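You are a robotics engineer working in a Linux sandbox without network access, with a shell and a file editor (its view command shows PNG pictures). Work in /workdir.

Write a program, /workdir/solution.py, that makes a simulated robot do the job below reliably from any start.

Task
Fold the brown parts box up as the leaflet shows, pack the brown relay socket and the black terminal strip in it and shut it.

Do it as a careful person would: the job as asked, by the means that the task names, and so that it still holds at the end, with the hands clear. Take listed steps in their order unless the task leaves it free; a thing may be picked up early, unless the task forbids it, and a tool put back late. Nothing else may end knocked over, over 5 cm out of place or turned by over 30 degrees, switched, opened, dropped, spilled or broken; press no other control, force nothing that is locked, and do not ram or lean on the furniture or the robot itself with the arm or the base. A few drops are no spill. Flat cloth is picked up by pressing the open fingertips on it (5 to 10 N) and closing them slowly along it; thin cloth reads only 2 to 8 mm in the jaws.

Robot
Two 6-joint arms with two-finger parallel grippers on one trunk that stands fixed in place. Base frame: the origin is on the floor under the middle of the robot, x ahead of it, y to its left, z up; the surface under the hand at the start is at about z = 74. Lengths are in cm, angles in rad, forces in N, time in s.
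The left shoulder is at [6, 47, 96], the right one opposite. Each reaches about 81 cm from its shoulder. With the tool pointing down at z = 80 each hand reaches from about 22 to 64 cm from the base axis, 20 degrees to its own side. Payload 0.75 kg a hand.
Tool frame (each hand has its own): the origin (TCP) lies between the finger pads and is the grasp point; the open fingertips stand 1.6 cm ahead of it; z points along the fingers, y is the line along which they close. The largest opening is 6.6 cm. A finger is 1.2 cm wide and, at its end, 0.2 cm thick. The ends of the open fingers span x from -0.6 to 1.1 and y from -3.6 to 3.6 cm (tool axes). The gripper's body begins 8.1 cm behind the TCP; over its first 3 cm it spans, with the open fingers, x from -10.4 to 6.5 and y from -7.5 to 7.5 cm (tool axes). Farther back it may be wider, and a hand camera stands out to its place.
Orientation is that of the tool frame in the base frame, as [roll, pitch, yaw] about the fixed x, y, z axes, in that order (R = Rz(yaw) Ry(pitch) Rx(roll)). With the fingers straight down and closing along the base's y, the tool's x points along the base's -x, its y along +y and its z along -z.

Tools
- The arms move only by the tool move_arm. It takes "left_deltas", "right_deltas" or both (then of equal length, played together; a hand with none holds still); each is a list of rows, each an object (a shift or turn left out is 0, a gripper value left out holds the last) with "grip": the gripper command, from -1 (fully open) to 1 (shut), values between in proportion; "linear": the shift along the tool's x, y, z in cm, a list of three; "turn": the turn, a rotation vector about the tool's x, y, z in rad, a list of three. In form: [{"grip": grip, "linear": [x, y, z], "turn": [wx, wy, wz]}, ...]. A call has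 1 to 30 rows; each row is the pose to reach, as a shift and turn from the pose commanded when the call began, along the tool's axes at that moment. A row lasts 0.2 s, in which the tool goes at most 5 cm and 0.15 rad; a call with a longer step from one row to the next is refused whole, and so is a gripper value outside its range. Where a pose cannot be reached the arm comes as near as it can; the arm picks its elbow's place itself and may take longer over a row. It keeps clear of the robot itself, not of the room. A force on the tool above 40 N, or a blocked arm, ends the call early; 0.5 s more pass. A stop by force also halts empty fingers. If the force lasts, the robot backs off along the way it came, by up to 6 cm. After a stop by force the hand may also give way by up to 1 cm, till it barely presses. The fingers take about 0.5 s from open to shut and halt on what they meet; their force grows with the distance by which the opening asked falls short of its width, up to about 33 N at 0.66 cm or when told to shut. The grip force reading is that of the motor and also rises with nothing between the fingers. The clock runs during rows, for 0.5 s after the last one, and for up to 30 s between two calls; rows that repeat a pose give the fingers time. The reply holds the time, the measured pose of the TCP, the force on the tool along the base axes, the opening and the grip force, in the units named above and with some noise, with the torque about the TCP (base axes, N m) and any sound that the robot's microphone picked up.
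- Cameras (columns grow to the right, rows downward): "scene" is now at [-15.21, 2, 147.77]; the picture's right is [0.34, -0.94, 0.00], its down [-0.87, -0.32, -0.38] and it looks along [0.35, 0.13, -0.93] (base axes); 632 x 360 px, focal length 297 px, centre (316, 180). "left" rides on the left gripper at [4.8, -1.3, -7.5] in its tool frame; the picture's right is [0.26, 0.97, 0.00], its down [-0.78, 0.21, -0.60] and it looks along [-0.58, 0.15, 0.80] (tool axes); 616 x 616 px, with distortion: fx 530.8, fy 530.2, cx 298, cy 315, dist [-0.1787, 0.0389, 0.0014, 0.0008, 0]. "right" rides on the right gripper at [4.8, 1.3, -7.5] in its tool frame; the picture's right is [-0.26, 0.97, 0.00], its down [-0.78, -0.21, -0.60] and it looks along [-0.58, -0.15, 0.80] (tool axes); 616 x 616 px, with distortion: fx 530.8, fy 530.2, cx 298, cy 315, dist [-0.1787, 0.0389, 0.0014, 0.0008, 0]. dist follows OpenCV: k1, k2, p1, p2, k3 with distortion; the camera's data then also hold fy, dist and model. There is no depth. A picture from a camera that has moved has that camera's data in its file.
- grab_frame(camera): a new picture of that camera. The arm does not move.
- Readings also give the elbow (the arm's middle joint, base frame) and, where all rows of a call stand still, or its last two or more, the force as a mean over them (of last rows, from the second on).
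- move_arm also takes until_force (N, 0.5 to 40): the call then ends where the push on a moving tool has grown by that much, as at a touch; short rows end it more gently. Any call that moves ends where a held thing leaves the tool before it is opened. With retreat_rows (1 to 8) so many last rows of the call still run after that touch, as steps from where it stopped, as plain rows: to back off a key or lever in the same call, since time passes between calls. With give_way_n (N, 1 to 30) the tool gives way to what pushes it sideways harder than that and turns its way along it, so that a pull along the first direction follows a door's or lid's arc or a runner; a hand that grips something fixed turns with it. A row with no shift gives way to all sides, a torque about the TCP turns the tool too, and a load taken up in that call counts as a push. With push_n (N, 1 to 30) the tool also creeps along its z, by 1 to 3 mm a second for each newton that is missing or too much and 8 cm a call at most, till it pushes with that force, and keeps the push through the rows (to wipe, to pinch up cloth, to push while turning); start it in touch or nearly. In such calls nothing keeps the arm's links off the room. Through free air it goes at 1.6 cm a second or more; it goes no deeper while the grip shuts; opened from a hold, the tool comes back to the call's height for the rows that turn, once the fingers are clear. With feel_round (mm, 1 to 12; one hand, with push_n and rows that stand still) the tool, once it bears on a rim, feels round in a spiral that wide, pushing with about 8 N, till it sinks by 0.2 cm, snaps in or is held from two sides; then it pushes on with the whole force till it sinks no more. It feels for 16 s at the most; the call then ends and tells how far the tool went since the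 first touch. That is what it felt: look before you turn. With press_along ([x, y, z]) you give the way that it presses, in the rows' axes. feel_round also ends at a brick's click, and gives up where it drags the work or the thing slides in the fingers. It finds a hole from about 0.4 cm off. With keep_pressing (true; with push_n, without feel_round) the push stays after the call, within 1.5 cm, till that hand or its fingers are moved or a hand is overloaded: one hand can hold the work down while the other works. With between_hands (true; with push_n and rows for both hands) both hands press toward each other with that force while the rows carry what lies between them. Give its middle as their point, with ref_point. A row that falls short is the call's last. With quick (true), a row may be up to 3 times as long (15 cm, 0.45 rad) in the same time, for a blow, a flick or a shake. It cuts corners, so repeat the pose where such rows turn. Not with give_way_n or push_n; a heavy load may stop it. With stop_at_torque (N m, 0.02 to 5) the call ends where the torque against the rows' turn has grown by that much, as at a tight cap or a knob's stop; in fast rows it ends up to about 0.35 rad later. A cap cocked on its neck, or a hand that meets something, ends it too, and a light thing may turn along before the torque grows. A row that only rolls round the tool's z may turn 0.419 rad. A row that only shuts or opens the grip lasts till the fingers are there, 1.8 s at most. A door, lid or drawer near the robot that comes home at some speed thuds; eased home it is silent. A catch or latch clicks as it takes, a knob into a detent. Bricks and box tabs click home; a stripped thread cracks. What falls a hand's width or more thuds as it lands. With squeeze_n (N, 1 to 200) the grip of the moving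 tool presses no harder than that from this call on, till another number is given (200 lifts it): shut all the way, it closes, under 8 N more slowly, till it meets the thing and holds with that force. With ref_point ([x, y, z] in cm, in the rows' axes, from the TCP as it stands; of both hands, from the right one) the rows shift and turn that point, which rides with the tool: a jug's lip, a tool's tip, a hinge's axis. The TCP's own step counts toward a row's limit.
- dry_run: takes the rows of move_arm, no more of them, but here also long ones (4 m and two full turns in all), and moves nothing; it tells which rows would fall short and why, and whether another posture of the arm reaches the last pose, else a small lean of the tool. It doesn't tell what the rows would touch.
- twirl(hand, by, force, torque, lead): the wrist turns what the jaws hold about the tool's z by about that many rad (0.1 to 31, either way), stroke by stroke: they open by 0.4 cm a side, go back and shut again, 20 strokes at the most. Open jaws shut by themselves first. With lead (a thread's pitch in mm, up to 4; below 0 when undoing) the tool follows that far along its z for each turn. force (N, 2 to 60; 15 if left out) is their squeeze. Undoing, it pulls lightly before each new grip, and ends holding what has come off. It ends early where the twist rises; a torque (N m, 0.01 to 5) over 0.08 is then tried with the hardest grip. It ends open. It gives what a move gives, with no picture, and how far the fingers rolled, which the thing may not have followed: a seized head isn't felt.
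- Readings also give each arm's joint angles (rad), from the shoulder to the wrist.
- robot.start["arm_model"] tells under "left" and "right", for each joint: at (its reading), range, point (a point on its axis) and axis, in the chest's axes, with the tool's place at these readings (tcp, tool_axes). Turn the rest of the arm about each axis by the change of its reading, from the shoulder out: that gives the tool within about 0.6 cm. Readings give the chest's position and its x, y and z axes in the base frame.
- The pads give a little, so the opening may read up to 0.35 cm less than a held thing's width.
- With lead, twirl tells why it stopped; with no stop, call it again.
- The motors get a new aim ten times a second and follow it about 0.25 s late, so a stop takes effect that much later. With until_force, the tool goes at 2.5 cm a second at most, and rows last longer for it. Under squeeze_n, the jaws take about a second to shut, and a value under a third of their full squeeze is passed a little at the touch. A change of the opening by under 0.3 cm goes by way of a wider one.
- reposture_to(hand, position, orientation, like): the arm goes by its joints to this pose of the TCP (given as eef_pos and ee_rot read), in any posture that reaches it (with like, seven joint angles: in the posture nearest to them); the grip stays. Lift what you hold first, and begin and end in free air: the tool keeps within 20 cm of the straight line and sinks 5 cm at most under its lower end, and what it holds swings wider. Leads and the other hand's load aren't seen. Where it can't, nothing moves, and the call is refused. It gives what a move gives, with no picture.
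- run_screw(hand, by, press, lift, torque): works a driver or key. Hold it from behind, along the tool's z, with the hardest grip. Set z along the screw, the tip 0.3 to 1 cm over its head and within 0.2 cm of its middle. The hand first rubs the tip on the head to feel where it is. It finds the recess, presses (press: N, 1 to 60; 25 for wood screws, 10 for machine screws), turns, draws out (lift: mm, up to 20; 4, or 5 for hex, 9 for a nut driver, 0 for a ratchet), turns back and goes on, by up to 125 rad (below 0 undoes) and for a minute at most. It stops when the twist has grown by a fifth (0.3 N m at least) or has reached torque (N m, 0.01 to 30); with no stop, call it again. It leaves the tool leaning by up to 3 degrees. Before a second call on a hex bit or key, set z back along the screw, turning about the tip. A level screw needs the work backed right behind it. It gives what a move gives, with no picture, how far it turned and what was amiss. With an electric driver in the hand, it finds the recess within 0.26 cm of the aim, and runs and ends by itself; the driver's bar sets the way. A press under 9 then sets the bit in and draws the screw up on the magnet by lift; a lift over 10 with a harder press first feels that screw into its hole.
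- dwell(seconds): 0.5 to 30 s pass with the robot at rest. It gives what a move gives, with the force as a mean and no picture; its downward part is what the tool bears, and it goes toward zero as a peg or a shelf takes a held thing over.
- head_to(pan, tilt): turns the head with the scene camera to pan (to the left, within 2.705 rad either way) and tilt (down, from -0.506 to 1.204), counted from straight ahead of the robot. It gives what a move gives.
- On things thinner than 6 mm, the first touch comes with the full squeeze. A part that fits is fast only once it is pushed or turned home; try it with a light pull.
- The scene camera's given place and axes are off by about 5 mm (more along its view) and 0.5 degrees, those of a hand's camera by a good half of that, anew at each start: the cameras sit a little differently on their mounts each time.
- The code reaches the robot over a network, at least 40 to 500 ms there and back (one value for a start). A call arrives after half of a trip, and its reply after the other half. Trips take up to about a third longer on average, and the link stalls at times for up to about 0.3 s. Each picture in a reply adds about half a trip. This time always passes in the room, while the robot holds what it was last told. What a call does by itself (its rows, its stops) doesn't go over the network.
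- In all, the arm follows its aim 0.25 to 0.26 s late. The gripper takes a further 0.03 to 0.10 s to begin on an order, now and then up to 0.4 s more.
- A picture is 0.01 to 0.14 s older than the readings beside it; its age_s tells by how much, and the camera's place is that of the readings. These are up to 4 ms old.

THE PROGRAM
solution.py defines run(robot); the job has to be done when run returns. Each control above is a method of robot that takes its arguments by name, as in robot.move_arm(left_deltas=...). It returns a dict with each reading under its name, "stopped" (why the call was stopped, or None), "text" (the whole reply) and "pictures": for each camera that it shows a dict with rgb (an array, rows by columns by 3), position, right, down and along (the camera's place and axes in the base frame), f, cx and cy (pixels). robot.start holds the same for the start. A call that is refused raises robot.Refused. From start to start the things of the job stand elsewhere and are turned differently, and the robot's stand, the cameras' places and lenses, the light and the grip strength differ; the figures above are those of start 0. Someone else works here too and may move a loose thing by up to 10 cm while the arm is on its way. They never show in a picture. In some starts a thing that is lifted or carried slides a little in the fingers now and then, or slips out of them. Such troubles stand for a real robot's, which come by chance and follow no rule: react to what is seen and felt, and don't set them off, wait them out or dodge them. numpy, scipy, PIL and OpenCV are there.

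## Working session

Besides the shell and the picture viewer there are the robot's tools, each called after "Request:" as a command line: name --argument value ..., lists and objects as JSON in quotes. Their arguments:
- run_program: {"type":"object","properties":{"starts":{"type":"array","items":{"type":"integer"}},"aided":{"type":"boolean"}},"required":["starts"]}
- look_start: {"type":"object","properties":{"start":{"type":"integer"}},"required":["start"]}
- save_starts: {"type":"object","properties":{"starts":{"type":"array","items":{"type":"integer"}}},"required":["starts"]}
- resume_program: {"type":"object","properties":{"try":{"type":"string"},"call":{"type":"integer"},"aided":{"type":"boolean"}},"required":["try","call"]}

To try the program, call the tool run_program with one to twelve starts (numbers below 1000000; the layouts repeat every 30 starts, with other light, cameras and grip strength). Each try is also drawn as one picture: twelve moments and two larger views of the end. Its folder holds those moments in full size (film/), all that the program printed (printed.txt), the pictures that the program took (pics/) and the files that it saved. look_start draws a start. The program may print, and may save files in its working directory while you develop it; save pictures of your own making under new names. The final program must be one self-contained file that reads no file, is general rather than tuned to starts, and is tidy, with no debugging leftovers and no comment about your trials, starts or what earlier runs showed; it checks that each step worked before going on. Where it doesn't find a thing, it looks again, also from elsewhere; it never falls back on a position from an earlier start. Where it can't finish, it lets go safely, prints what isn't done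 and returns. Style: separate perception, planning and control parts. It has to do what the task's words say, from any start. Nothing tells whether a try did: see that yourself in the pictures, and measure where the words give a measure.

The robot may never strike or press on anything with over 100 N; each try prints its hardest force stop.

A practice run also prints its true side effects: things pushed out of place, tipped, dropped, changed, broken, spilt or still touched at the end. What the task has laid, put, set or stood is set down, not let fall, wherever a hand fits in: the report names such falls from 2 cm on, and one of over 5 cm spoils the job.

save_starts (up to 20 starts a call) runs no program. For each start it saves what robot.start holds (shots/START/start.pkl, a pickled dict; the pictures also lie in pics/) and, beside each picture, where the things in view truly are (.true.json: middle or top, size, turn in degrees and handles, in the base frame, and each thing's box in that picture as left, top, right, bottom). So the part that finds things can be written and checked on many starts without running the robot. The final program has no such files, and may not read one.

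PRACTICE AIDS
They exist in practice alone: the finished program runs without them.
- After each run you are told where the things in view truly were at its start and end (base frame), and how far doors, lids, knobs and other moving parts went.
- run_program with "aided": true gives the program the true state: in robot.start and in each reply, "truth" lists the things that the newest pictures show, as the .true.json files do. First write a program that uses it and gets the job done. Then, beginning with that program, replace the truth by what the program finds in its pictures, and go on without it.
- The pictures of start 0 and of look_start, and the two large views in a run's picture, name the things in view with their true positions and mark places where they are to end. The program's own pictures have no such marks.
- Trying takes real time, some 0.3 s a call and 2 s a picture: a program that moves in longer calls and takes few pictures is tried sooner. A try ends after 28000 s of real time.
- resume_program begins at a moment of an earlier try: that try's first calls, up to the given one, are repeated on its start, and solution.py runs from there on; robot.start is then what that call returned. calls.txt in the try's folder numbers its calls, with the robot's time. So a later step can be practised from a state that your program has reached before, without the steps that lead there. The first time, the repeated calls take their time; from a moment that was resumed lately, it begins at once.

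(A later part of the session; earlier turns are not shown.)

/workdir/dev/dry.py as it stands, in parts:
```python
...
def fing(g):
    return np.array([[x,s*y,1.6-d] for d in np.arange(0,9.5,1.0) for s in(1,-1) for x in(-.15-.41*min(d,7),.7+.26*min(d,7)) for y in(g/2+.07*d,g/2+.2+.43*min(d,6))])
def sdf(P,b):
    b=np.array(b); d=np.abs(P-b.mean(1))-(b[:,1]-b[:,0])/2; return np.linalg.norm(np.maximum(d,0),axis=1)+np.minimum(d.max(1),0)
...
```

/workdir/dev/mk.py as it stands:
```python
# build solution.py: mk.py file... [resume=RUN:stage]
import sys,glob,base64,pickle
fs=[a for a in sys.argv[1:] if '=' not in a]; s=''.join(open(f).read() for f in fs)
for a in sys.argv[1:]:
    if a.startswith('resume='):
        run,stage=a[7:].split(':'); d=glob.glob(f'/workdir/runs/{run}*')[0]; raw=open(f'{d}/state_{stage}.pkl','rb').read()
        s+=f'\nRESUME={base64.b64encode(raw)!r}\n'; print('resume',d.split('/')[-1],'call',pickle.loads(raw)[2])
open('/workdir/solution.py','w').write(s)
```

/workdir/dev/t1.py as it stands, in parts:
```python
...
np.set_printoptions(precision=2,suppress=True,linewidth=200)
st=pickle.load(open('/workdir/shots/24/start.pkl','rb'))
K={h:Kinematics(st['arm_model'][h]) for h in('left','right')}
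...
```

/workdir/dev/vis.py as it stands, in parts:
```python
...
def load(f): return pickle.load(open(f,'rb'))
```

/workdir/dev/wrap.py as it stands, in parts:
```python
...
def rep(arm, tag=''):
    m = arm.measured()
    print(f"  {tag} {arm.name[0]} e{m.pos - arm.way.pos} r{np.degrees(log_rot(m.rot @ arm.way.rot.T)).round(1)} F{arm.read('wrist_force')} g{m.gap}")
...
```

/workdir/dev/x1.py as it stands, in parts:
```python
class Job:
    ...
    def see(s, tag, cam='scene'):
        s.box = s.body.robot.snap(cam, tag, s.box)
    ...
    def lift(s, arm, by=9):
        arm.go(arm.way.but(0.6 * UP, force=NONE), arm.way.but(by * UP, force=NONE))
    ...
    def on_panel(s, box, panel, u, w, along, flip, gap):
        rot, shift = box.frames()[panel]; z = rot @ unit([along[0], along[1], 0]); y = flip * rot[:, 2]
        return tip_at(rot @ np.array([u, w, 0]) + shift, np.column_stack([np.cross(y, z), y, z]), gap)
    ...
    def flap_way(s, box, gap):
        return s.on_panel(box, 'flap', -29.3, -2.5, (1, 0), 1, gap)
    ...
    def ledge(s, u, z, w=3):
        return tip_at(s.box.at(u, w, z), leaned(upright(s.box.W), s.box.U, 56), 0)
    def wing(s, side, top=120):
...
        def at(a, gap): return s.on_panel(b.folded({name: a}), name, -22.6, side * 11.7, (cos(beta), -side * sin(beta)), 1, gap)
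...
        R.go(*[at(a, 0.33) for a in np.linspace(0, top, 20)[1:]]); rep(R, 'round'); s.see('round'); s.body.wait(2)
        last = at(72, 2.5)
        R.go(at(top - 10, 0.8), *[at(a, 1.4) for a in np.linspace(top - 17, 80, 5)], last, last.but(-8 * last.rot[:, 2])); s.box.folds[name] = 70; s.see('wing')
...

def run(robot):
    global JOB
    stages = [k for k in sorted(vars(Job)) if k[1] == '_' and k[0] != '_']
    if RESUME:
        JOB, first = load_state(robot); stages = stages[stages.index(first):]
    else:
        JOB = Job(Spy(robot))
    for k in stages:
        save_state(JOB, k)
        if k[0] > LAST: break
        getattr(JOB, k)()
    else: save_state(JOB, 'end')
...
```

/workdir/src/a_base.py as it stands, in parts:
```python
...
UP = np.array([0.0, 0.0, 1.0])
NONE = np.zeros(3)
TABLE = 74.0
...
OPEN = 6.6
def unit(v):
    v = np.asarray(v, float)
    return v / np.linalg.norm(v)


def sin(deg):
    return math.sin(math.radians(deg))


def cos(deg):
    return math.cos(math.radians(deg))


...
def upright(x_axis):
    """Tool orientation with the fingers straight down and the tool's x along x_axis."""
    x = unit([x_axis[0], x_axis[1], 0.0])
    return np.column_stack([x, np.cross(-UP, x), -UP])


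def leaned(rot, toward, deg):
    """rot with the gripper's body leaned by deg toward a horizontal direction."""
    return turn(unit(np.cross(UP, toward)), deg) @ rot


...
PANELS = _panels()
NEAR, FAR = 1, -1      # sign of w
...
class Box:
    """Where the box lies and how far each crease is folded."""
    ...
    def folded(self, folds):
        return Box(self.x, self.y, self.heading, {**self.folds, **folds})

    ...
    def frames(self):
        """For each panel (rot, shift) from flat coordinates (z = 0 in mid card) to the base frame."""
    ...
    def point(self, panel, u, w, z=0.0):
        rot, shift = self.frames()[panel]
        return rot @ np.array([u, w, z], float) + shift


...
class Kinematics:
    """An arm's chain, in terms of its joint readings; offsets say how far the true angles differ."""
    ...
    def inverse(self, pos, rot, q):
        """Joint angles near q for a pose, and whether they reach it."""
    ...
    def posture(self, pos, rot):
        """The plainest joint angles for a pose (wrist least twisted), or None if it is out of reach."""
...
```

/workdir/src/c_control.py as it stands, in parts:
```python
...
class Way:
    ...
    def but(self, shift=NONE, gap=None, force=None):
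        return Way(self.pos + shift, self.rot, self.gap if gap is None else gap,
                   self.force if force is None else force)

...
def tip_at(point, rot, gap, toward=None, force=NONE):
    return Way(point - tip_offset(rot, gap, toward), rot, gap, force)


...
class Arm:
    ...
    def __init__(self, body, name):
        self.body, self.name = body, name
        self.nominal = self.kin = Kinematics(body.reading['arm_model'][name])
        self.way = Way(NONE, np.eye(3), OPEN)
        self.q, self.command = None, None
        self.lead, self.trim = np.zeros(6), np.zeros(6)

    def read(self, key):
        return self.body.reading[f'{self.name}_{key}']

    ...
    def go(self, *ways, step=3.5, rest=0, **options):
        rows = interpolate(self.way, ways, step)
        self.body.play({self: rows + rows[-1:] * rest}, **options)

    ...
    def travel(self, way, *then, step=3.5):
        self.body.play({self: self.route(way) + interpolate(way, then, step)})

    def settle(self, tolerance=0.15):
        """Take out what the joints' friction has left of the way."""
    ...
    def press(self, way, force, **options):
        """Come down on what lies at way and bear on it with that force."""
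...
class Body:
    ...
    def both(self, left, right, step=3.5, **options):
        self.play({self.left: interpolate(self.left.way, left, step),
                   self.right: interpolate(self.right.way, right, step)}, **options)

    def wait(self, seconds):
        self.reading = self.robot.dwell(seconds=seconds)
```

View /workdir/tmp/s.png

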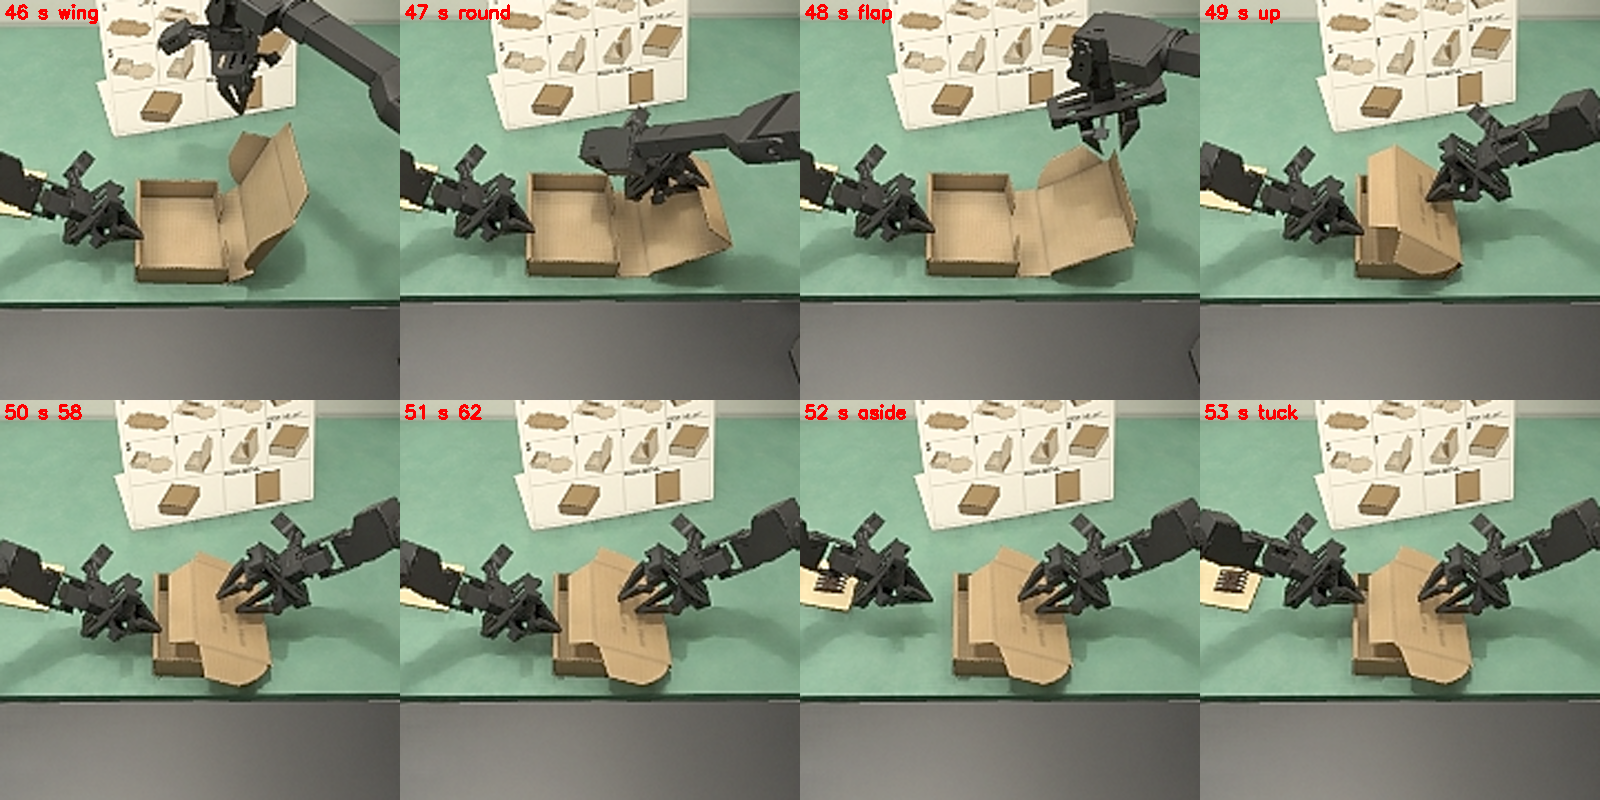

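```bash
cd /workdir
python3 - <<'E'
s=open('dev/x1.py').read()
a=s.index('    def wing(s'); b=s.index('def run(robot)')
s=s[:a]+'''    def wing(s, side, top=118):
        R = s.body.right; b = s.box; name = ("wing", side); beta = 28 if side == NEAR else 25
        def at(a, gap): return s.on_panel(b.folded({name: a}), name, -22.6, side * 11.7, (cos(beta), -side * sin(beta)), 1, gap)
        start = at(0, 4); R.travel(start.but(-5 * start.rot[:, 2]), start); R.settle(0.25); R.go(at(0, 0.33))
        R.go(*[at(a, 0.33) for a in np.linspace(0, top, 20)[1:]]); rep(R, 'round')
        last = at(70, 2.5); normal = b.frames()['lid'][0][:, 2]; out = side * b.W
        def over(a, behind, d=3.3, off=0):
            p = b.folded({name: a}).point(name, -23.6, side * (8.6 + d), -0.15) + (0.4 + off) * out
            return tip_at(p, start.rot, (p - b.point('lid', -23.6, 0)) @ normal + 0.15 + behind, normal)
        R.go(at(top - 10, 0.8), *[at(a, 1.4) for a in np.linspace(top - 17, 78, 5)], last, last.but(-3.5 * last.rot[:, 2])); s.see('wing')
        R.go(at(35, 3).but(-4.5 * at(35, 3).rot[:, 2] + 1 * out), over(62, 1, off=3), over(62, 1, off=0.5))
        R.go(*[over(a, np.interp(a, (90, 120), (0.8, 0))) for a in range(70, 161, 10)], step=0.8); rep(R, 'over'); s.see('over'); s.body.wait(3)
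        R.go(*[over(a, 0.3) for a in range(150, 79, -10)], over(75, 0.8, off=1.5), over(75, 0.8, off=1.5).but(-5 * start.rot[:, 2]), step=1.5); s.box.folds[name] = 88; s.see('wing')
    def i_wings(s):
        s.wing(NEAR); s.wing(FAR)
    def j_flap(s, top=108):
        R = s.body.right; b = s.box; low = 55 - b.folds['lid']
        def at(a, gap): return s.flap_way(b.folded({'flap': a, 'back': np.interp(a, (20, 90), (b.folds['back'], low))}), gap)
        start = at(0, 4); R.travel(start.but(-7 * start.rot[:, 2]), start); R.settle(0.25); R.go(at(0, 0.33)); s.box = b.folded({'back': low, 'flap': 60})
        R.go(*[at(a, 0.33) for a in np.linspace(0, top, 20)[1:]]); rep(R, 'round'); s.see('round'); s.body.wait(2)
        last = at(66, 2.5)
        R.go(at(top - 10, 0.8), *[at(a, 1.4) for a in np.linspace(top - 17, 74, 5)], last, last.but(-8 * last.rot[:, 2])); s.see('flap')
    def k_shut(s):
        L, R = s.body.left, s.body.right; b = s.box; r = 3.8
        def at(back, lid, lean, gap, r=r): return tip_at(b.folded({'back': back, 'lid': lid}).point('lid', -13.2 - r, 0, -0.2), leaned(upright(b.W), -b.U, lean), gap, b.U)
        def block(lid):
            tips = np.array([1.8 + r * cos(lid) + 0.2 * sin(lid), r * sin(lid) + 0.2 - 0.2 * cos(lid)])
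            return at(90, lid, 90 - math.degrees(math.atan2(tips[1], tips[0])), np.linalg.norm(tips))
        back, lid = b.folds['back'], b.folds['lid']; start = at(back, lid, 74, 0.5, 5)
        R.travel(start.but(-14 * b.U + 12 * UP), start.but(-12 * b.U + 1 * UP), start.but(-1.5 * b.U)); s.see('behind')
        R.go(start, at(45, lid, 74, 0.5, 5), at(65, lid, 72, 1.5, 5), step=1.2); R.go(at(58, lid, 72, 2.5, 4.4), at(52, lid, 72, 2.5), at(70, lid, 72, 4), at(85, lid, 70, 5.2), block(lid + 3), step=1.0); rep(R); s.see('up')
        s.box = b.folded({'back': 90, 'lid': 50})
        R.go(block(38), block(44), step=0.5); rep(R); s.see('44')
        R.go(block(50), block(56), block(62), step=0.5); rep(R); s.see('62'); s.box.folds['lid'] = 62
        def horn(lid, flap, z=None):
            edge = b.folded({'back': 90, 'lid': lid, 'flap': flap}).point('flap', -32.15, 0, -0.15)
            return tip_at(np.r_[edge[:2], edge[2] - 1.6 if z is None else TABLE + z], leaned(upright(b.W), b.U, 19), 0).but(0.3 * b.U)
        f = s.box.folds['flap']
        L.go(L.way.but(0.5 * UP, force=NONE), L.way.but(1.5 * UP + 4.5 * b.U, force=NONE), horn(62, f).but(1.5 * b.U)); s.see('aside')
        L.go(*[horn(62, a) for a in np.linspace(f, 102, 6)], step=0.6); rep(L); s.see('tuck')
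        s.body.both([horn(66, 102, 6.1), horn(70, 101, 6.1), horn(70, 101, 6.1).but(0.2 * b.U)], [block(66), block(71), block(76)], step=0.3); rep(L); rep(R); s.see('in')
        L.go(L.way.but(1.5 * b.U + 0.5 * UP), s.ledge(11, 9, 0), step=1.5); s.see('out')
        R.go(block(83), block(90), step=0.5, rest=2); rep(R); s.see('down'); s.box.folds['lid'] = 90
        top = s.ledge(4.5, 5.9, 0); L.go(top.but(4 * UP), top.but(1 * UP)); print(L.press(top, 10)); s.see('both'); s.body.wait(15)
        R.go(R.way.but(-6 * R.way.rot[:, 2])); s.see('right off'); s.lift(L, 10); s.see('off'); s.body.wait(10); s.see('later'); s.see('later', 'left')


'''+s[b:]
open('dev/x1.py','w').write(s)
E
python3 dev/mk.py src/a_base.py src/c_control.py dev/wrap.py dev/x1.py && python3 dev/dry.py 24 | sed -n '/== i_wings/,$p'; python3 dev/mk.py src/a_base.py src/c_control.py dev/wrap.py dev/x1.py resume=046:i_wings
```

```text
== i_wings call 177 t321
!! 127 wing<i_wings r~fl:rail=1.2
!! 130 wing<i_wings r~fl:rail=0.9
!! 131 wing<i_wings r~fl:rail=1.0
!! 134 wing<i_wings r~fl:cam=0.9
!! 135 wing<i_wings r~fl:cam=0.9
!! 136 wing<i_wings r~leaf:d405=1.3
!! 137 wing<i_wings r~fl:rail=0.8
!! 138 wing<i_wings r~fl:rail=0.9 r~fl:cam=1.3
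== j_flap call 199 t367
== k_shut call 206 t379
!! 144 k_shut r~li:cam=-0.1 r~fl:rail=-0.1 r~li:stalk=-0.1 r~fl:stalk=0.0
!! 145 k_shut r~li:brk=-0.1 r~li:stalk=-0.1 r~li:cam=-0.1 r~li:rail=-0.1
== end call 236 t434
dry ok t 433.8 calls 156
resume 046_start24 call 218
```

Request:
resume_program --try "046_start24" --call 218 --aided true

```text
start 24: the program crashed; ended at 414 s after 12 calls; force stops 0; side effects: lot box roll is still touched; picture: runs/047_start24/film.png
truly, at the start (base frame, cm): brown parts box middle [39.2, -4.7, 74.1], turned -178.0 degrees; brown relay socket middle [46.5, 21.1, 75.9], turned 173.0 degrees; brown parts box inside top [39.2, -4.9, 74.3], turned -178.0 degrees; black terminal strip middle [49.0, 31.2, 75.9], turned -112.0 degrees; brown parts box inner wall middle [38.6, 11.8, 74.1], turned to -0.0 degrees (shut 90.0, open 0.0); brown parts box wall top middle [38.7, 8.8, 74.1], turned to -0.0 degrees (shut 90.0, open 0.0); order board middle [47.7, 26.5, 74.5], turned 168.0 degrees; brown parts box front wall middle [38.9, 5.7, 74.1], turned to -0.0 degrees (shut 90.0, open 0.0); brown parts box right side middle [27.3, -5.1, 74.1], turned to -0.0 degrees (shut 90.0, open 0.0); brown parts box back wall middle [39.6, -15.1, 74.1], turned to -0.0 degrees (shut 90.0, open 0.0); brown parts box right front ear middle [27.0, 5.1, 74.1], turned to -0.0 degrees (shut 90.0, open 0.0); brown parts box right back ear middle [27.7, -15.4, 74.1], turned to 0.0 degrees (shut 90.0, open 0.0); brown parts box left front ear middle [50.8, 6.0, 74.1], turned to -0.0 degrees (shut 90.0, open 0.0); brown parts box left side middle [51.2, -4.3, 74.1], turned to -0.0 degrees (shut 90.0, open 0.0); brown parts box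 left back ear middle [51.5, -14.5, 74.1], turned to 0.0 degrees (shut 90.0, open 0.0); brown parts box lid middle [40.0, -25.0, 74.1], turned to 0.0 degrees (shut 90.0, open 0.0)
truly, at the end (base frame, cm): brown parts box middle [37.0, -9.3, 74.1], turned -173.0 degrees; brown parts box inside top [37.0, -9.5, 74.3], turned -173.0 degrees; brown parts box wall top middle [36.1, -2.1, 79.6], turned to 94.1 degrees (shut 90.0, open 0.0); brown parts box front wall middle [36.0, -1.7, 76.9], turned to 90.4 degrees (shut 90.0, open 0.0); brown parts box inner wall middle [36.1, -2.4, 76.9], turned to 85.1 degrees (shut 90.0, open 0.0); brown parts box right front ear middle [29.9, -2.8, 76.9], turned to 90.0 degrees (shut 90.0, open 0.0); brown parts box left front ear middle [42.2, -1.3, 76.9], turned to 90.7 degrees (shut 90.0, open 0.0); brown parts box right side middle [27.9, -10.4, 76.9], turned to 89.8 degrees (shut 90.0, open 0.0); brown parts box right lid wing middle [28.6, -21.7, 85.9], turned to 55.8 degrees (shut 90.0, open 0.0); brown parts box left side middle [46.0, -8.2, 76.9], turned to 89.8 degrees (shut 90.0, open 0.0); brown parts box right back ear middle [31.7, -17.5, 76.9], turned to 86.8 degrees (shut 90.0, open 0.0); brown parts box lid flap middle [38.8, -23.9, 94.4], turned to 1.2 degrees (shut 90.0, open 0.0); brown parts box back wall middle [38.1, -18.8, 76.2], turned to 46.8 degrees (shut 90.0, open 0.0); brown parts box left back ear middle [44.1, -15.9, 76.9], turned to 86.8 degrees (shut 90.0, open 0.0); brown parts box lid middle [38.6, -22.1, 85.2], turned to 31.5 degrees (shut 90.0, open 0.0); brown parts box left lid wing middle [49.3, -20.8, 85.5], turned to 0.2 degrees (shut 90.0, open 0.0)
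truly, parts that move: brown parts box inner wall turns from 90 (shut) to 0 (open) degrees: -0 at the start, -0 to 109.9 on the way, 85.1 at the end; brown parts box wall top turns from 90 (shut) to 0 (open) degrees: -0 at the start, -0 to 97.8 on the way, 94.1 at the end; brown parts box front wall turns from 90 (shut) to 0 (open) degrees: -0 at the start, -0 to 90.6 on the way, 90.4 at the end; brown parts box right side turns from 90 (shut) to 0 (open) degrees: -0 at the start, -0 to 90.4 on the way, 89.8 at the end; brown parts box back wall turns from 90 (shut) to 0 (open) degrees: -0 at the start, -0 to 90.4 on the way, 46.8 at the end; brown parts box right front ear turns from 90 (shut) to 0 (open) degrees: -0 at the start, -0 to 94.1 on the way, 90 at the end; brown parts box right back ear turns from 90 (shut) to 0 (open) degrees: 0 at the start, 0 to 90 on the way, 86.8 at the end; brown parts box left front ear turns from 90 (shut) to 0 (open) degrees: -0 at the start, -0 to 92.8 on the way, 90.7 at the end
== i_wings call 218 t0
  round r e[-0.37  0.16 -0.01] r[-0.2  0.5  0.7] F[-6.1, -3.4, -0.3] g0.37
#43 t401 wing: (36.0,-9.8,90) fr=90 to=94 in=85 ba=47 li=31 sN=90 wN=56 eNf=90 eNb=87 sF=90 eFf=91 eFb=87
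  over r e[-0.3   0.12 -0.1 ] r[-0.3  0.1  0.4] F[-3.1, -1.8, 2.3] g1.48
#44 t407 over: (36.9,-9.3,97) fr=90 to=94 in=85 ba=53 li=36 sN=90 wN=56 eNf=90 eNb=87 sF=90 eFf=91 eFb=87
#45 t414 wing: (37.0,-9.3,97) fr=90 to=94 in=85 ba=47 li=32 sN=90 wN=56 eNf=90 eNb=87 sF=90 eFf=91 eFb=87
Traceback (most recent call last):
  File "solution.py", line 719, in run
    getattr(JOB, k)()
    ~~~~~~~~~~~~~~~^^
  File "solution.py", line 676, in i_wings
    s.wing(NEAR); s.wing(FAR)
                  ~~~~~~^^^^^
  File "solution.py", line 665, in wing
    start = at(0, 4); R.travel(start.but(-5 * start.rot[:, 2]), start); R.settle(0.25); R.go(at(0, 0.33))
                      ~~~~~~~~^^^^^^^^^^^^^^^^^^^^^^^^^^^^^^^^^^^^^^^^
  File "solution.py", line 359, in travel
    self.body.play({self: self.route(way) + interpolate(way, then, step)})
                          ~~~~~~~~~~^^^^^
  File "solution.py", line 351, in route
    raise Trouble(f'the {self.name} hand cannot reach')
<run_path>.Trouble: the right hand cannot reach
```

```bash
cd /workdir && python3 dev/show.py - 43-45; ls runs/047_start24 runs/047_start24/film
```

```text
runs/047_start24:
calls.txt
film
film.png
p043.pkl
p044.pkl
p045.pkl
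pics
printed.txt
solution.py
state_i_wings.pkl

runs/047_start24/film:
00_306s.png
01_323s.png
02_340s.png
03_340s.png
04_359s.png
05_378s.png
06_389s.png
07_401s.png
08_407s.png
09_407s.png
10_414s.png
11_414s.png
```

View /workdir/tmp/s.png

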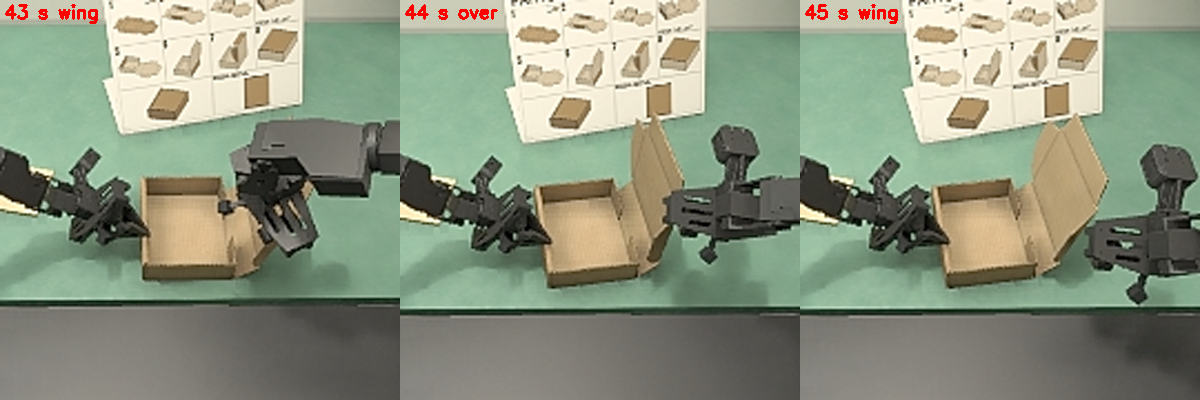

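```bash
cd /workdir && python3 - <<'E'
s=open('dev/x1.py').read()
a=s.index('        last = at(70, 2.5); normal'); b=s.index('    def i_wings')
s=s[:a]+'''        s.body.wait(3); last = at(68, 2.5); normal = b.frames()['lid'][0][:, 2]
        def over(tilt, gap, x, push):
            return tip_at(b.point('lid', -22, side * (8.6 - x), push - 0.15 - 0.4 * sin(max(0, tilt))), at(-tilt, 0).rot, gap, -normal)
        def squeeze(a, x=1.7):
            edge = np.array([4.8 * cos(a) + x - 0.4, 4.8 * sin(a) + 0.5])
            return over(math.degrees(math.atan2(*edge)), np.linalg.norm(edge), x, 0.5)
        R.go(at(top - 10, 0.8), *[at(a, 1.4) for a in np.linspace(top - 17, 76, 5)], last, last.but(-3.5 * last.rot[:, 2])); s.see('wing')
        R.go(at(35, 5).but(-4.5 * at(35, 3).rot[:, 2] + 1 * side * b.W), over(5, OPEN, -4, -1.0)); R.go(over(5, OPEN, 1.5, -1.0), over(10, OPEN, 1.7, 0.5), over(36, OPEN, 1.7, 0.5), step=1.5); R.settle(); s.see('ready')
        R.go(*[squeeze(a) for a in range(62, 108, 5)]); rep(R, 'mid'); s.see('mid')
        R.go(*[over(0, g, x, 0.5) for g, x in zip(np.linspace(4.6, 1.3, 8), np.linspace(1.7, 2.1, 8))]); rep(R, 'over'); s.see('over'); s.body.wait(3)
        R.go(over(0, 3, 2, 0), over(0, 5, 1.5, -0.3), over(0, OPEN, 1.5, -0.7), over(0, OPEN, -2.5, -0.7), over(0, OPEN, -2.5, -0.7).but(-3 * start.rot[:, 2]), step=1.5); s.box.folds[name] = 88; s.see('wing')
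'''+s[b:]
s=s.replace("        s.wing(NEAR); s.wing(FAR)","        L = s.body.left; L.go(L.way.but(force=-18 * UP)); s.wing(NEAR); s.wing(FAR)")
open('dev/x1.py','w').write(s)
E
python3 dev/mk.py src/a_base.py src/c_control.py dev/wrap.py dev/x1.py && python3 dev/dry.py 24 | sed -n '/== i_wings/,$p'; python3 dev/mk.py src/a_base.py src/c_control.py dev/wrap.py dev/x1.py resume=046:i_wings
```

```text
== i_wings call 177 t321
!! 128 wing<i_wings r~fl:rail=1.2
!! 131 wing<i_wings r~fl:rail=1.0
!! 132 wing<i_wings r~fl:rail=1.0
!! 133 wing<i_wings r~fl:rail=0.7 r~wN:cam=1.5
!! 134 wing<i_wings r~fl:rail=0.7
!! 137 wing<i_wings r~fl:cam=0.9
!! 138 wing<i_wings r~fl:cam=0.9
!! 139 wing<i_wings r~leaf:d405=1.2
!! 140 wing<i_wings r~fl:rail=1.0
!! 141 wing<i_wings r~fl:rail=1.0
!! 142 wing<i_wings r~fl:rail=0.7
!! 143 wing<i_wings r~fl:rail=0.7
== j_flap call 210 t380
== k_shut call 217 t393
!! 149 k_shut r~li:cam=-0.1 r~fl:rail=-0.1 r~li:stalk=-0.1 r~fl:stalk=0.0
!! 150 k_shut r~li:brk=-0.1 r~li:stalk=-0.1 r~li:cam=-0.1 r~li:rail=-0.1
== end call 247 t448
dry ok t 447.6 calls 161
resume 046_start24 call 218
```

```bash
cd /workdir && sed -i "s/b.point('lid', -22, side \* (8.6 - x)/b.point('lid', -22.8, side * (8.6 - x)/" dev/x1.py && python3 dev/mk.py src/a_base.py src/c_control.py dev/wrap.py dev/x1.py resume=046:i_wings
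```

```text
resume 046_start24 call 218
```

Request:
resume_program --try "046_start24" --call 218 --aided true

```text
start 24: the program ran to its end; ended at 531 s after 73 calls; force stops 0; side effects: lot box lid is still touched; picture: runs/048_start24/film.png
truly, at the start (base frame, cm): brown parts box middle [39.2, -4.7, 74.1], turned -178.0 degrees; brown relay socket middle [46.5, 21.1, 75.9], turned 173.0 degrees; brown parts box inside top [39.2, -4.9, 74.3], turned -178.0 degrees; black terminal strip middle [49.0, 31.2, 75.9], turned -112.0 degrees; brown parts box inner wall middle [38.6, 11.8, 74.1], turned to -0.0 degrees (shut 90.0, open 0.0); brown parts box wall top middle [38.7, 8.8, 74.1], turned to -0.0 degrees (shut 90.0, open 0.0); order board middle [47.7, 26.5, 74.5], turned 168.0 degrees; brown parts box front wall middle [38.9, 5.7, 74.1], turned to -0.0 degrees (shut 90.0, open 0.0); brown parts box right side middle [27.3, -5.1, 74.1], turned to -0.0 degrees (shut 90.0, open 0.0); brown parts box back wall middle [39.6, -15.1, 74.1], turned to -0.0 degrees (shut 90.0, open 0.0); brown parts box right front ear middle [27.0, 5.1, 74.1], turned to -0.0 degrees (shut 90.0, open 0.0); brown parts box right back ear middle [27.7, -15.4, 74.1], turned to 0.0 degrees (shut 90.0, open 0.0); brown parts box left front ear middle [50.8, 6.0, 74.1], turned to -0.0 degrees (shut 90.0, open 0.0); brown parts box left side middle [51.2, -4.3, 74.1], turned to -0.0 degrees (shut 90.0, open 0.0); brown parts box left back ear middle [51.5, -14.5, 74.1], turned to 0.0 degrees (shut 90.0, open 0.0); brown parts box lid middle [40.0, -25.0, 74.1], turned to 0.0 degrees (shut 90.0, open 0.0)
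truly, at the end (base frame, cm): brown parts box middle [36.5, -7.6, 74.1], turned 178.0 degrees; brown relay socket middle [46.5, 21.1, 75.9], turned 173.0 degrees; brown parts box inside top [36.5, -7.7, 74.3], turned 178.0 degrees; black terminal strip middle [49.0, 31.2, 75.9], turned -112.0 degrees; brown parts box lid middle [36.2, -16.7, 86.1], turned to 36.6 degrees (shut 90.0, open 0.0); brown parts box back wall middle [36.2, -16.5, 76.6], turned to 62.2 degrees (shut 90.0, open 0.0); brown parts box lid flap middle [36.3, -13.5, 94.2], turned to 54.1 degrees (shut 90.0, open 0.0); brown parts box right lid wing middle [26.2, -14.7, 86.2], turned to 50.7 degrees (shut 90.0, open 0.0); brown parts box left lid wing middle [46.3, -15.4, 86.2], turned to 49.7 degrees (shut 90.0, open 0.0); brown parts box wall top middle [36.7, -0.2, 79.6], turned to 94.2 degrees (shut 90.0, open 0.0); brown parts box right back ear middle [30.1, -14.7, 76.8], turned to 88.6 degrees (shut 90.0, open 0.0); brown parts box left back ear middle [42.4, -15.2, 76.8], turned to 88.5 degrees (shut 90.0, open 0.0); brown parts box inner wall middle [36.7, -0.6, 76.9], turned to 85.0 degrees (shut 90.0, open 0.0); brown parts box front wall middle [36.8, 0.1, 76.9], turned to 89.5 degrees (shut 90.0, open 0.0); brown parts box left side middle [45.6, -7.9, 76.9], turned to 91.0 degrees (shut 90.0, open 0.0); brown parts box right side middle [27.4, -7.2, 76.9], turned to 91.0 degrees (shut 90.0, open 0.0)
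truly, parts that move: brown parts box inner wall turns from 90 (shut) to 0 (open) degrees: -0 at the start, -0 to 85.3 on the way, 85 at the end; brown parts box wall top turns from 90 (shut) to 0 (open) degrees: -0 at the start, -0 to 94.6 on the way, 94.2 at the end; brown parts box front wall turns from 90 (shut) to 0 (open) degrees: -0 at the start, -0 to 90.5 on the way, 89.5 at the end; brown parts box right side turns from 90 (shut) to 0 (open) degrees: -0 at the start, -0 to 91 on the way, 91 at the end; brown parts box back wall turns from 90 (shut) to 0 (open) degrees: -0 at the start, -0 to 90.6 on the way, 62.2 at the end; brown parts box right front ear turns from 90 (shut) to 0 (open) degrees: -0 at the start, -0 to -0 on the way, -0 at the end; brown parts box right back ear turns from 90 (shut) to 0 (open) degrees: 0 at the start, 0 to 93 on the way, 88.6 at the end; brown parts box left front ear turns from 90 (shut) to 0 (open) degrees: -0 at the start, -0 to 90.8 on the way, 89.6 at the end
90 eFb=87
#52 t457 wing: (35.8,-10.0,89) fr=90 to=94 in=85 ba=47 li=31 sN=90 wN=58 eNb=87 sF=90 wF=50 eFf=90 eFb=87
== j_flap call 253 t457
  round r e[ 0.13 -0.    0.17] r[ 0.3 -0.3  0. ] F[-1.8, -4.5, 1.7] g0.41
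#53 t465 round: (35.8,-10.0,89) fr=90 to=95 in=85 ba=20 li=35 fl=99 sN=90 wN=58 eNb=85 sF=90 wF=50 eFf=90 eFb=84
#54 t470 flap: (35.7,-10.0,89) fr=90 to=95 in=85 ba=28 li=30 fl=54 sN=90 wN=58 eNb=85 sF=90 wF=50 eFf=90 eFb=84
== k_shut call 260 t470
#55 t477 behind: (35.7,-10.0,89) fr=90 to=95 in=85 ba=25 li=25 fl=54 sN=90 wN=58 eNb=85 sF=90 wF=50 eFf=90 eFb=84
   r e[ 0.13 -0.24  0.15] r[ 0.2 -0.  -0.4] F[-1.1, -2.9, -1.2] g5.51
#56 t482 up: (35.7,-10.0,89) fr=90 to=95 in=85 ba=82 li=40 fl=54 sN=90 wN=58 eNb=89 sF=90 wF=50 eFf=90 eFb=89
   r e[ 0.17 -0.1   0.17] r[ 0.4 -0.  -0.4] F[-0.6, -1.6, -0.4] g5.49
#57 t484 44: (35.8,-10.0,89) fr=90 to=95 in=85 ba=86 li=45 fl=54 sN=90 wN=58 eNb=89 sF=90 wF=50 eFf=90 eFb=89
   r e[ 0.28 -0.22  0.63] r[ 0.4 -0.7 -0.4] F[-2.8, -3.8, 2.2] g5.1
#58 t486 62: (35.8,-10.0,89) fr=90 to=95 in=85 ba=90 li=49 fl=54 sN=90 wN=47 eNb=90 sF=90 wF=47 eFf=90 eFb=90
#59 t488 aside: (35.8,-9.8,89) fr=90 to=95 in=85 ba=89 li=48 fl=54 wN=48 eNb=90 sF=90 wF=48 eFf=90 eFb=90
   l e[ 0.15  0.34 -0.27] r[ 0.5  0.2 -0.1] F[-4.9, 9.2, -0.4] g0.0
#60 t492 tuck: (35.9,-9.6,89) fr=90 to=95 in=85 ba=90 li=44 fl=70 sN=90 eNb=90 sF=90 wF=50 eFf=90 eFb=90
   l e[ 0.38  0.51 -0.49] r[0.6 0.1 0.5] F[5.4, -3.0, 0.0] g0.0
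   r e[0.68 0.07 1.57] r[ 1.7 -1.4 -0.7] F[-4.0, -7.2, 12.3] g4.84
#61 t494 in: (36.2,-9.2,89) fr=90 to=95 in=85 ba=90 li=45 fl=69 sN=90 wN=51 eNb=90 sF=90 wF=50 eFf=90 eFb=90
#62 t496 out: (36.2,-9.2,89) fr=90 to=95 in=85 ba=90 li=47 fl=54 sN=90 wN=49 eNb=90 sF=90 wF=49 eFf=90 eFb=90
   r e[0.94 0.64 2.18] r[ 2.3 -1.9 -0.7] F[-4.0, -4.9, 16.3] g4.61
#63 t498 down: (36.4,-8.6,88) fr=90 to=95 in=85 ba=91 li=50 fl=54 sN=90 wN=43 eNb=93 sF=90 wF=43 eFf=90 eFb=93
-0.6146100975517896
#64 t502 both: (36.5,-8.6,88) fr=90 to=94 in=85 ba=90 li=56 fl=54 sN=90 wN=35 eNb=90 sF=90 wF=35 eFf=90 eFb=90
#65 t519 right off: (36.5,-8.7,88) fr=90 to=94 in=85 ba=68 li=37 fl=54 wN=51 eNb=89 sF=91 wF=50 eFf=90 eFb=89
#66 t520 off: (36.5,-7.6,88) fr=90 to=94 in=85 ba=63 li=37 fl=54 wN=51 eNb=89 sF=91 wF=50 eFf=90 eFb=89
#67 t531 later: (36.5,-7.6,88) fr=90 to=94 in=85 ba=62 li=37 fl=54 wN=51 eNb=89 sF=91 wF=50 eFf=90 eFb=88
#68 t531 later: (36.5,-7.6,88) fr=90 to=94 in=85 ba=62 li=37 fl=54 wN=51 eNb=89 sF=91 wF=50 eFf=90 eFb=88
== end call 291 t531
```

```bash
cd /workdir && head -20 runs/048_start24/printed.txt | cut -c1-150; python3 dev/show.py - 43-50
```

```text
== i_wings call 218 t0
  round r e[-0.3   0.15 -0.01] r[-0.2  0.4  0.7] F[-5.1, -3.7, 0.6] g0.35
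#43 t406 wing: (36.0,-9.8,90) fr=90 to=94 in=85 ba=46 li=31 sN=90 wN=64 eNb=87 sF=90 eFf=91 eFb=87
#44 t412 ready: (36.0,-9.8,90) fr=90 to=94 in=85 ba=48 li=32 sN=90 wN=64 eNb=87 sF=90 eFf=91 eFb=87
  mid r e[-0.11  0.05 -0.12] r[ 0.   0.2 -0.4] F[-1.3, -2.4, -0.4] g5.15
#45 t415 mid: (36.0,-9.8,90) fr=90 to=94 in=85 ba=48 li=32 sN=90 wN=64 eNb=87 sF=90 eFf=91 eFb=87
  over r e[-0.02 -0.13 -0.14] r[-0.1 -0.1  0. ] F[1.4, 2.0, -0.6] g1.64
#46 t418 over: (36.0,-9.8,90) fr=90 to=94 in=85 ba=47 li=32 sN=90 wN=50 eNb=87 sF=90 eFf=91 eFb=87
#47 t424 wing: (36.0,-9.8,90) fr=90 to=94 in=85 ba=47 li=31 sN=90 eNb=87 sF=90 eFf=91 eFb=87
  round r e[ 0.49 -0.32  0.16] r[ 0.1 -0.3 -0.8] F[6.7, 3.5, -1.3] g0.38
#48 t440 wing: (35.8,-10.0,89) fr=90 to=94 in=85 ba=46 li=31 sN=90 wN=58 eNb=87 sF=90 wF=63 eFf=90 eFb=87
#49 t445 ready: (35.8,-10.0,89) fr=90 to=94 in=85 ba=48 li=32 sN=90 wN=58 eNb=87 sF=90 wF=63 eFf=90 eFb=87
  mid r e[ 0.08 -0.06  0.05] r[-0.3  0.   0.2] F[-5.7, -3.6, -1.1] g5.12
#50 t448 mid: (35.8,-10.0,89) fr=90 to=94 in=85 ba=48 li=32 sN=90 wN=58 eNb=87 sF=90 wF=63 eFf=90 eFb=87
  over r e[ 0.03 -0.14  0.05] r[-0.1 -0.2  0.2] F[5.7, 1.7, -0.1] g1.56
#51 t451 over: (35.8,-10.0,89) fr=90 to=94 in=85 ba=48 li=30 sN=90 wN=58 eNb=87 sF=90 wF=46 eFf=90 eFb=87
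#52 t457 wing: (35.8,-10.0,89) fr=90 to=94 in=85 ba=47 li=31 sN=90 wN=58 eNb=87 sF=90 wF=50 eFf=90 eFb=87
== j_flap call 253 t457
  round r e[ 0.13 -0.    0.17] r[ 0.3 -0.3  0. ] F[-1.8, -4.5, 1.7] g0.41
#53 t465 round: (35.8,-10.0,89) fr=90 to=95 in=85 ba=20 li=35 fl=99 sN=90 wN=58 eNb=85 sF=90 wF=50 eFf=90 eFb=84
```

View /workdir/tmp/s.png

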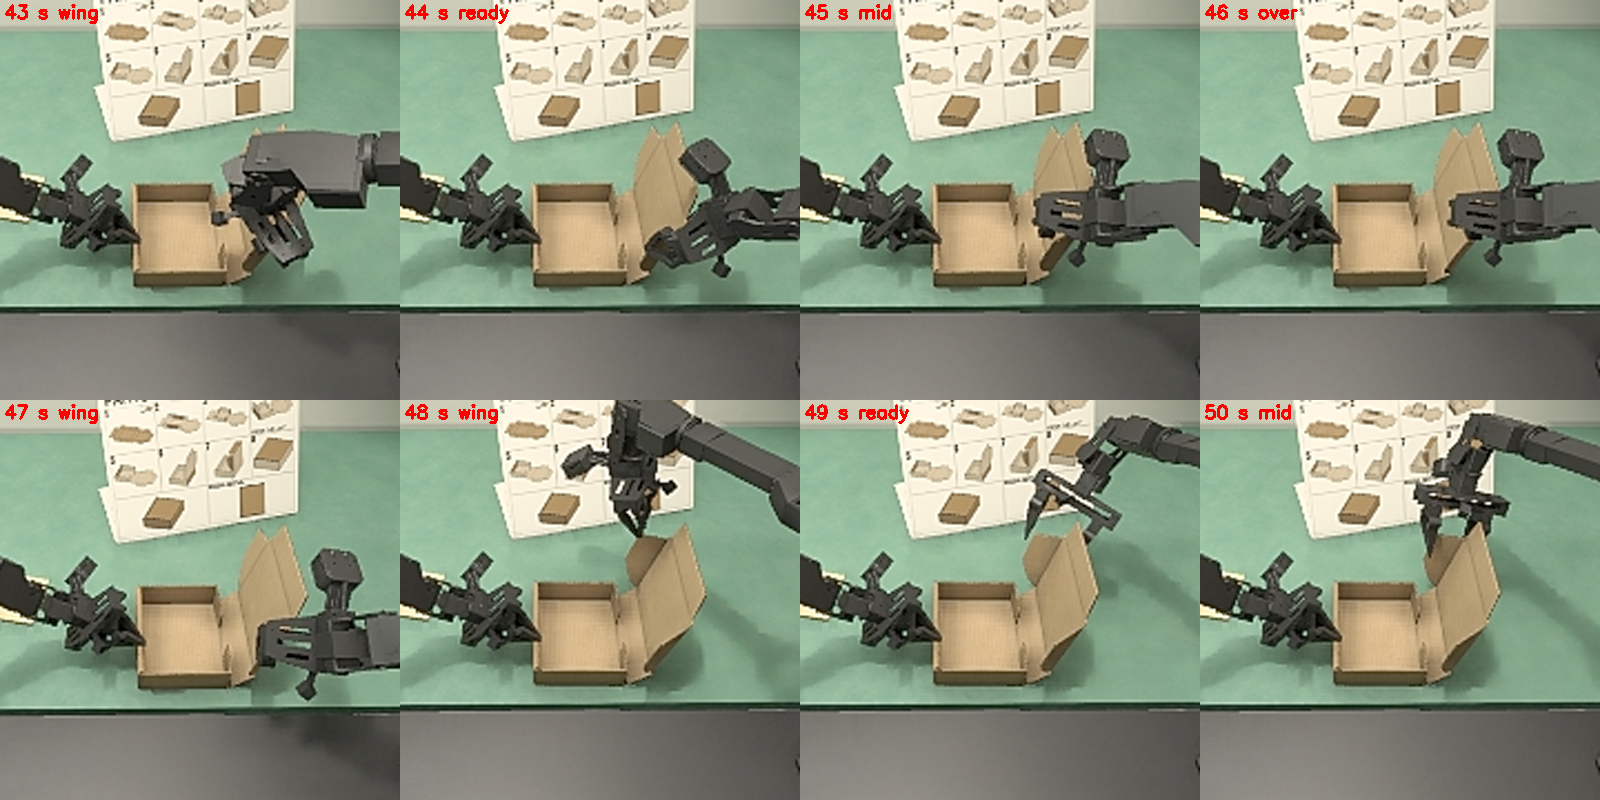

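```bash
cd /workdir && cat > tmp/w.py <<'E'
exec(open('src/a_base.py').read()); exec(open('src/c_control.py').read())
import pickle
d=open('dev/dry.py').read(); exec(d[d.index("BOX={"):d.index("FOOT=")])
np.set_printoptions(precision=1,suppress=True,linewidth=200)
st=pickle.load(open('shots/24/start.pkl','rb')); K=Kinematics(st['arm_model']['right'])
def on_panel(box, panel, u, w, along, flip, gap):
    rot, shift = box.frames()[panel]; z = rot @ unit([along[0], along[1], 0]); y = flip * rot[:, 2]
    return tip_at(rot @ np.array([u, w, 0]) + shift, np.column_stack([np.cross(y, z), y, z]), gap)
b=Box(35.5,-10,90).folded({'back':46,'lid':31}); fr=b.frames()
for side in (1,-1):
  for flip in (1,-1):
    for beta in (25,18,10):
      n=('wing',side)
      W=[on_panel(b.folded({n:a}),n,-23.8,side*12.1,(cos(beta),-side*sin(beta)),flip,.3) for a in range(0,151,5)]
      W=[W[0].but(-d*W[0].rot[:,2]) for d in (5,3)]+W
      q=K.posture(W[17].pos,W[17].rot); Q={}
      for rng in (range(17,len(W)),range(17,-1,-1)):
          p=q
          for i in rng:
              p,ok=K.inverse(W[i].pos,W[i].rot,p); Q[i]=p if ok else p*np.nan
      out={}
      for w in W:
          for P,N in ((ALL,NAMES),(fing(.3),['fing']*200)):
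              P=P@w.rot.T+w.pos
              for k in ('lid','flap'):
                  L=(P-fr[k][1])@fr[k][0]; O=np.array(PANELS[k][3]); ins=(L[:,0]>O[:,0].min())&(L[:,0]<O[:,0].max())&(abs(L[:,1])<8.3)
                  dd=sdf(L,((O[:,0].min(),O[:,0].max()),(-8.3,8.3),(-3 if w is W[-1] else -.15,.15))); i=dd.argmin(); key=k+':'+N[i]; out[key]=min(out.get(key,9),dd[i])
      print(side,flip,beta,Q[0],Q[17],Q[len(W)-1],{k:round(v,1) for k,v in out.items() if v<1.2})
E
python3 tmp/w.py
```

```text
1 1 25 [ 1.2 -0.5  2.5 -0.5  0.8  1.6] [ 1.   0.1  2.  -0.2  1.2  2.5] [nan nan nan nan nan nan] {'flap:rail': np.float64(-0.6), 'lid:fing': np.float64(0.1), 'flap:fing': np.float64(-1.0)}
1 1 18 [ 1.1 -0.4  2.4 -0.2  0.8  1.2] [ 1.   0.   2.  -0.1  1.1  2.4] [nan nan nan nan nan nan] {'flap:rail': np.float64(0.1), 'lid:fing': np.float64(-0.1), 'flap:fing': np.float64(-1.4)}
1 1 10 [ 0.9 -0.4  2.4 -0.   0.9  0.9] [ 0.9 -0.   2.1  0.   1.   2.2] [nan nan nan nan nan nan] {'flap:rail': np.float64(0.6), 'lid:fing': np.float64(-0.4), 'flap:fing': np.float64(-1.3)}
1 -1 25 [ 1.2 -0.5  2.5 -0.5  0.8 -1.6] [ 1.1  0.1  2.  -0.2  1.2 -0.7] [0.7 0.3 1.8 0.2 1.4 0. ] {'lid:fing': np.float64(0.3), 'flap:fing': np.float64(-0.6), 'flap:rail': np.float64(-0.8)}
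1 -1 18 [ 1.1 -0.4  2.5 -0.2  0.8 -1.9] [ 1.   0.1  2.  -0.1  1.1 -0.8] [0.7 0.2 1.9 0.2 1.2 0. ] {'lid:fing': np.float64(0.1), 'flap:fing': np.float64(-1.0), 'flap:rail': np.float64(-0.1)}
1 -1 10 [ 0.9 -0.4  2.4 -0.   0.9 -2.2] [ 0.9 -0.   2.1 -0.   1.  -0.9] [0.7 0.1 2.  0.2 1.1 0. ] {'lid:fing': np.float64(-0.2), 'flap:fing': np.float64(-1.4), 'flap:rail': np.float64(0.5)}
-1 1 25 [0.3 0.8 0.8 0.4 1.9 0.3] [ 0.6  0.6  1.2 -0.1  1.6 -0.7] [ 0.7  0.2  1.9 -0.4  0.8 -1.6] {'lid:fing': np.float64(0.3), 'flap:fing': np.float64(-0.6), 'flap:rail': np.float64(-0.8)}
-1 1 18 [0.3 0.7 1.  0.3 1.7 0.3] [ 0.6  0.5  1.3 -0.   1.4 -0.7] [ 0.7  0.2  1.9 -0.2  0.8 -1.8] {'lid:fing': np.float64(0.1), 'flap:fing': np.float64(-1.0), 'flap:rail': np.float64(-0.1)}
-1 1 10 [0.4 0.5 1.2 0.3 1.5 0.3] [ 0.6  0.5  1.4  0.1  1.3 -0.8] [ 0.6  0.2  1.9  0.   0.9 -2. ] {'flap:cam': np.float64(0.8), 'lid:fing': np.float64(-0.2), 'flap:fing': np.float64(-1.4), 'flap:rail': np.float64(0.5)}
-1 -1 25 [nan nan nan nan nan nan] [ 0.6  0.6  1.2 -0.1  1.5  2.5] [ 0.7  0.2  1.9 -0.4  0.8  1.5] {'flap:rail': np.float64(-0.6), 'lid:fing': np.float64(0.1), 'flap:fing': np.float64(-1.0)}
-1 -1 18 [nan nan nan nan nan nan] [ 0.6  0.5  1.3 -0.   1.4  2.4] [ 0.7  0.2  1.9 -0.2  0.8  1.3] {'flap:rail': np.float64(0.1), 'lid:fing': np.float64(-0.1), 'flap:fing': np.float64(-1.4)}
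-1 -1 10 [nan nan nan nan nan nan] [0.6 0.5 1.4 0.1 1.3 2.4] [0.6 0.2 1.8 0.  0.9 1.1] {'flap:rail': np.float64(0.6), 'lid:fing': np.float64(-0.4), 'flap:fing': np.float64(-1.3)}
```

```bash
cd /workdir && python3 - <<'E'
s=open('dev/x1.py').read()
a=s.index('    def wing(s'); b=s.index('    def i_wings')
s=s[:a]+'''    def wing(s, side, top=151, dwell=8):
        R = s.body.right; b = s.box; name = ("wing", side); beta = 20
        def at(a, gap): return s.on_panel(b.folded({name: a}), name, -23.8, side * 11.9, (cos(beta), -side * sin(beta)), -side, gap)
        start = at(0, 4); R.travel(start.but(-5 * start.rot[:, 2]), start); R.settle(0.25); R.go(at(0, 0))
        R.go(*[at(a, 0) for a in np.linspace(0, top, 24)[1:]]); rep(R, 'round'); s.see('round'); s.body.wait(dwell); last = at(88, 2.5)
        R.go(at(top - 10, 0.8), *[at(a, 1.4) for a in np.linspace(top - 17, 96, 7)], last, last.but(-5 * last.rot[:, 2])); s.box.folds[name] = 86; s.see('wing')
'''+s[b:]
s=s.replace("L = s.body.left; L.go(L.way.but(force=-18 * UP)); s.wing(NEAR)","s.wing(NEAR)")
open('dev/x1.py','w').write(s)
E
python3 dev/mk.py src/a_base.py src/c_control.py dev/wrap.py dev/x1.py && python3 dev/dry.py 24 | sed -n '/== i_wings/,$p'; python3 dev/mk.py src/a_base.py src/c_control.py dev/wrap.py dev/x1.py resume=046:i_wings
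```

```text
== i_wings call 177 t321
!! 127 wing<i_wings r~fl:rail=-0.0
!! 128 wing<i_wings r~fl:rail=-0.0
!! 131 wing<i_wings r~fl:rail=-0.0
!! 132 wing<i_wings r~fl:rail=-0.0
== j_flap call 191 t365
== k_shut call 198 t379
!! 138 k_shut r~li:cam=-0.1 r~fl:rail=-0.1 r~li:stalk=-0.1 r~fl:stalk=0.0
!! 139 k_shut r~li:brk=-0.1 r~li:stalk=-0.1 r~li:cam=-0.1 r~li:rail=-0.1
== end call 228 t434
dry ok t 433.8 calls 150
resume 046_start24 call 218
```

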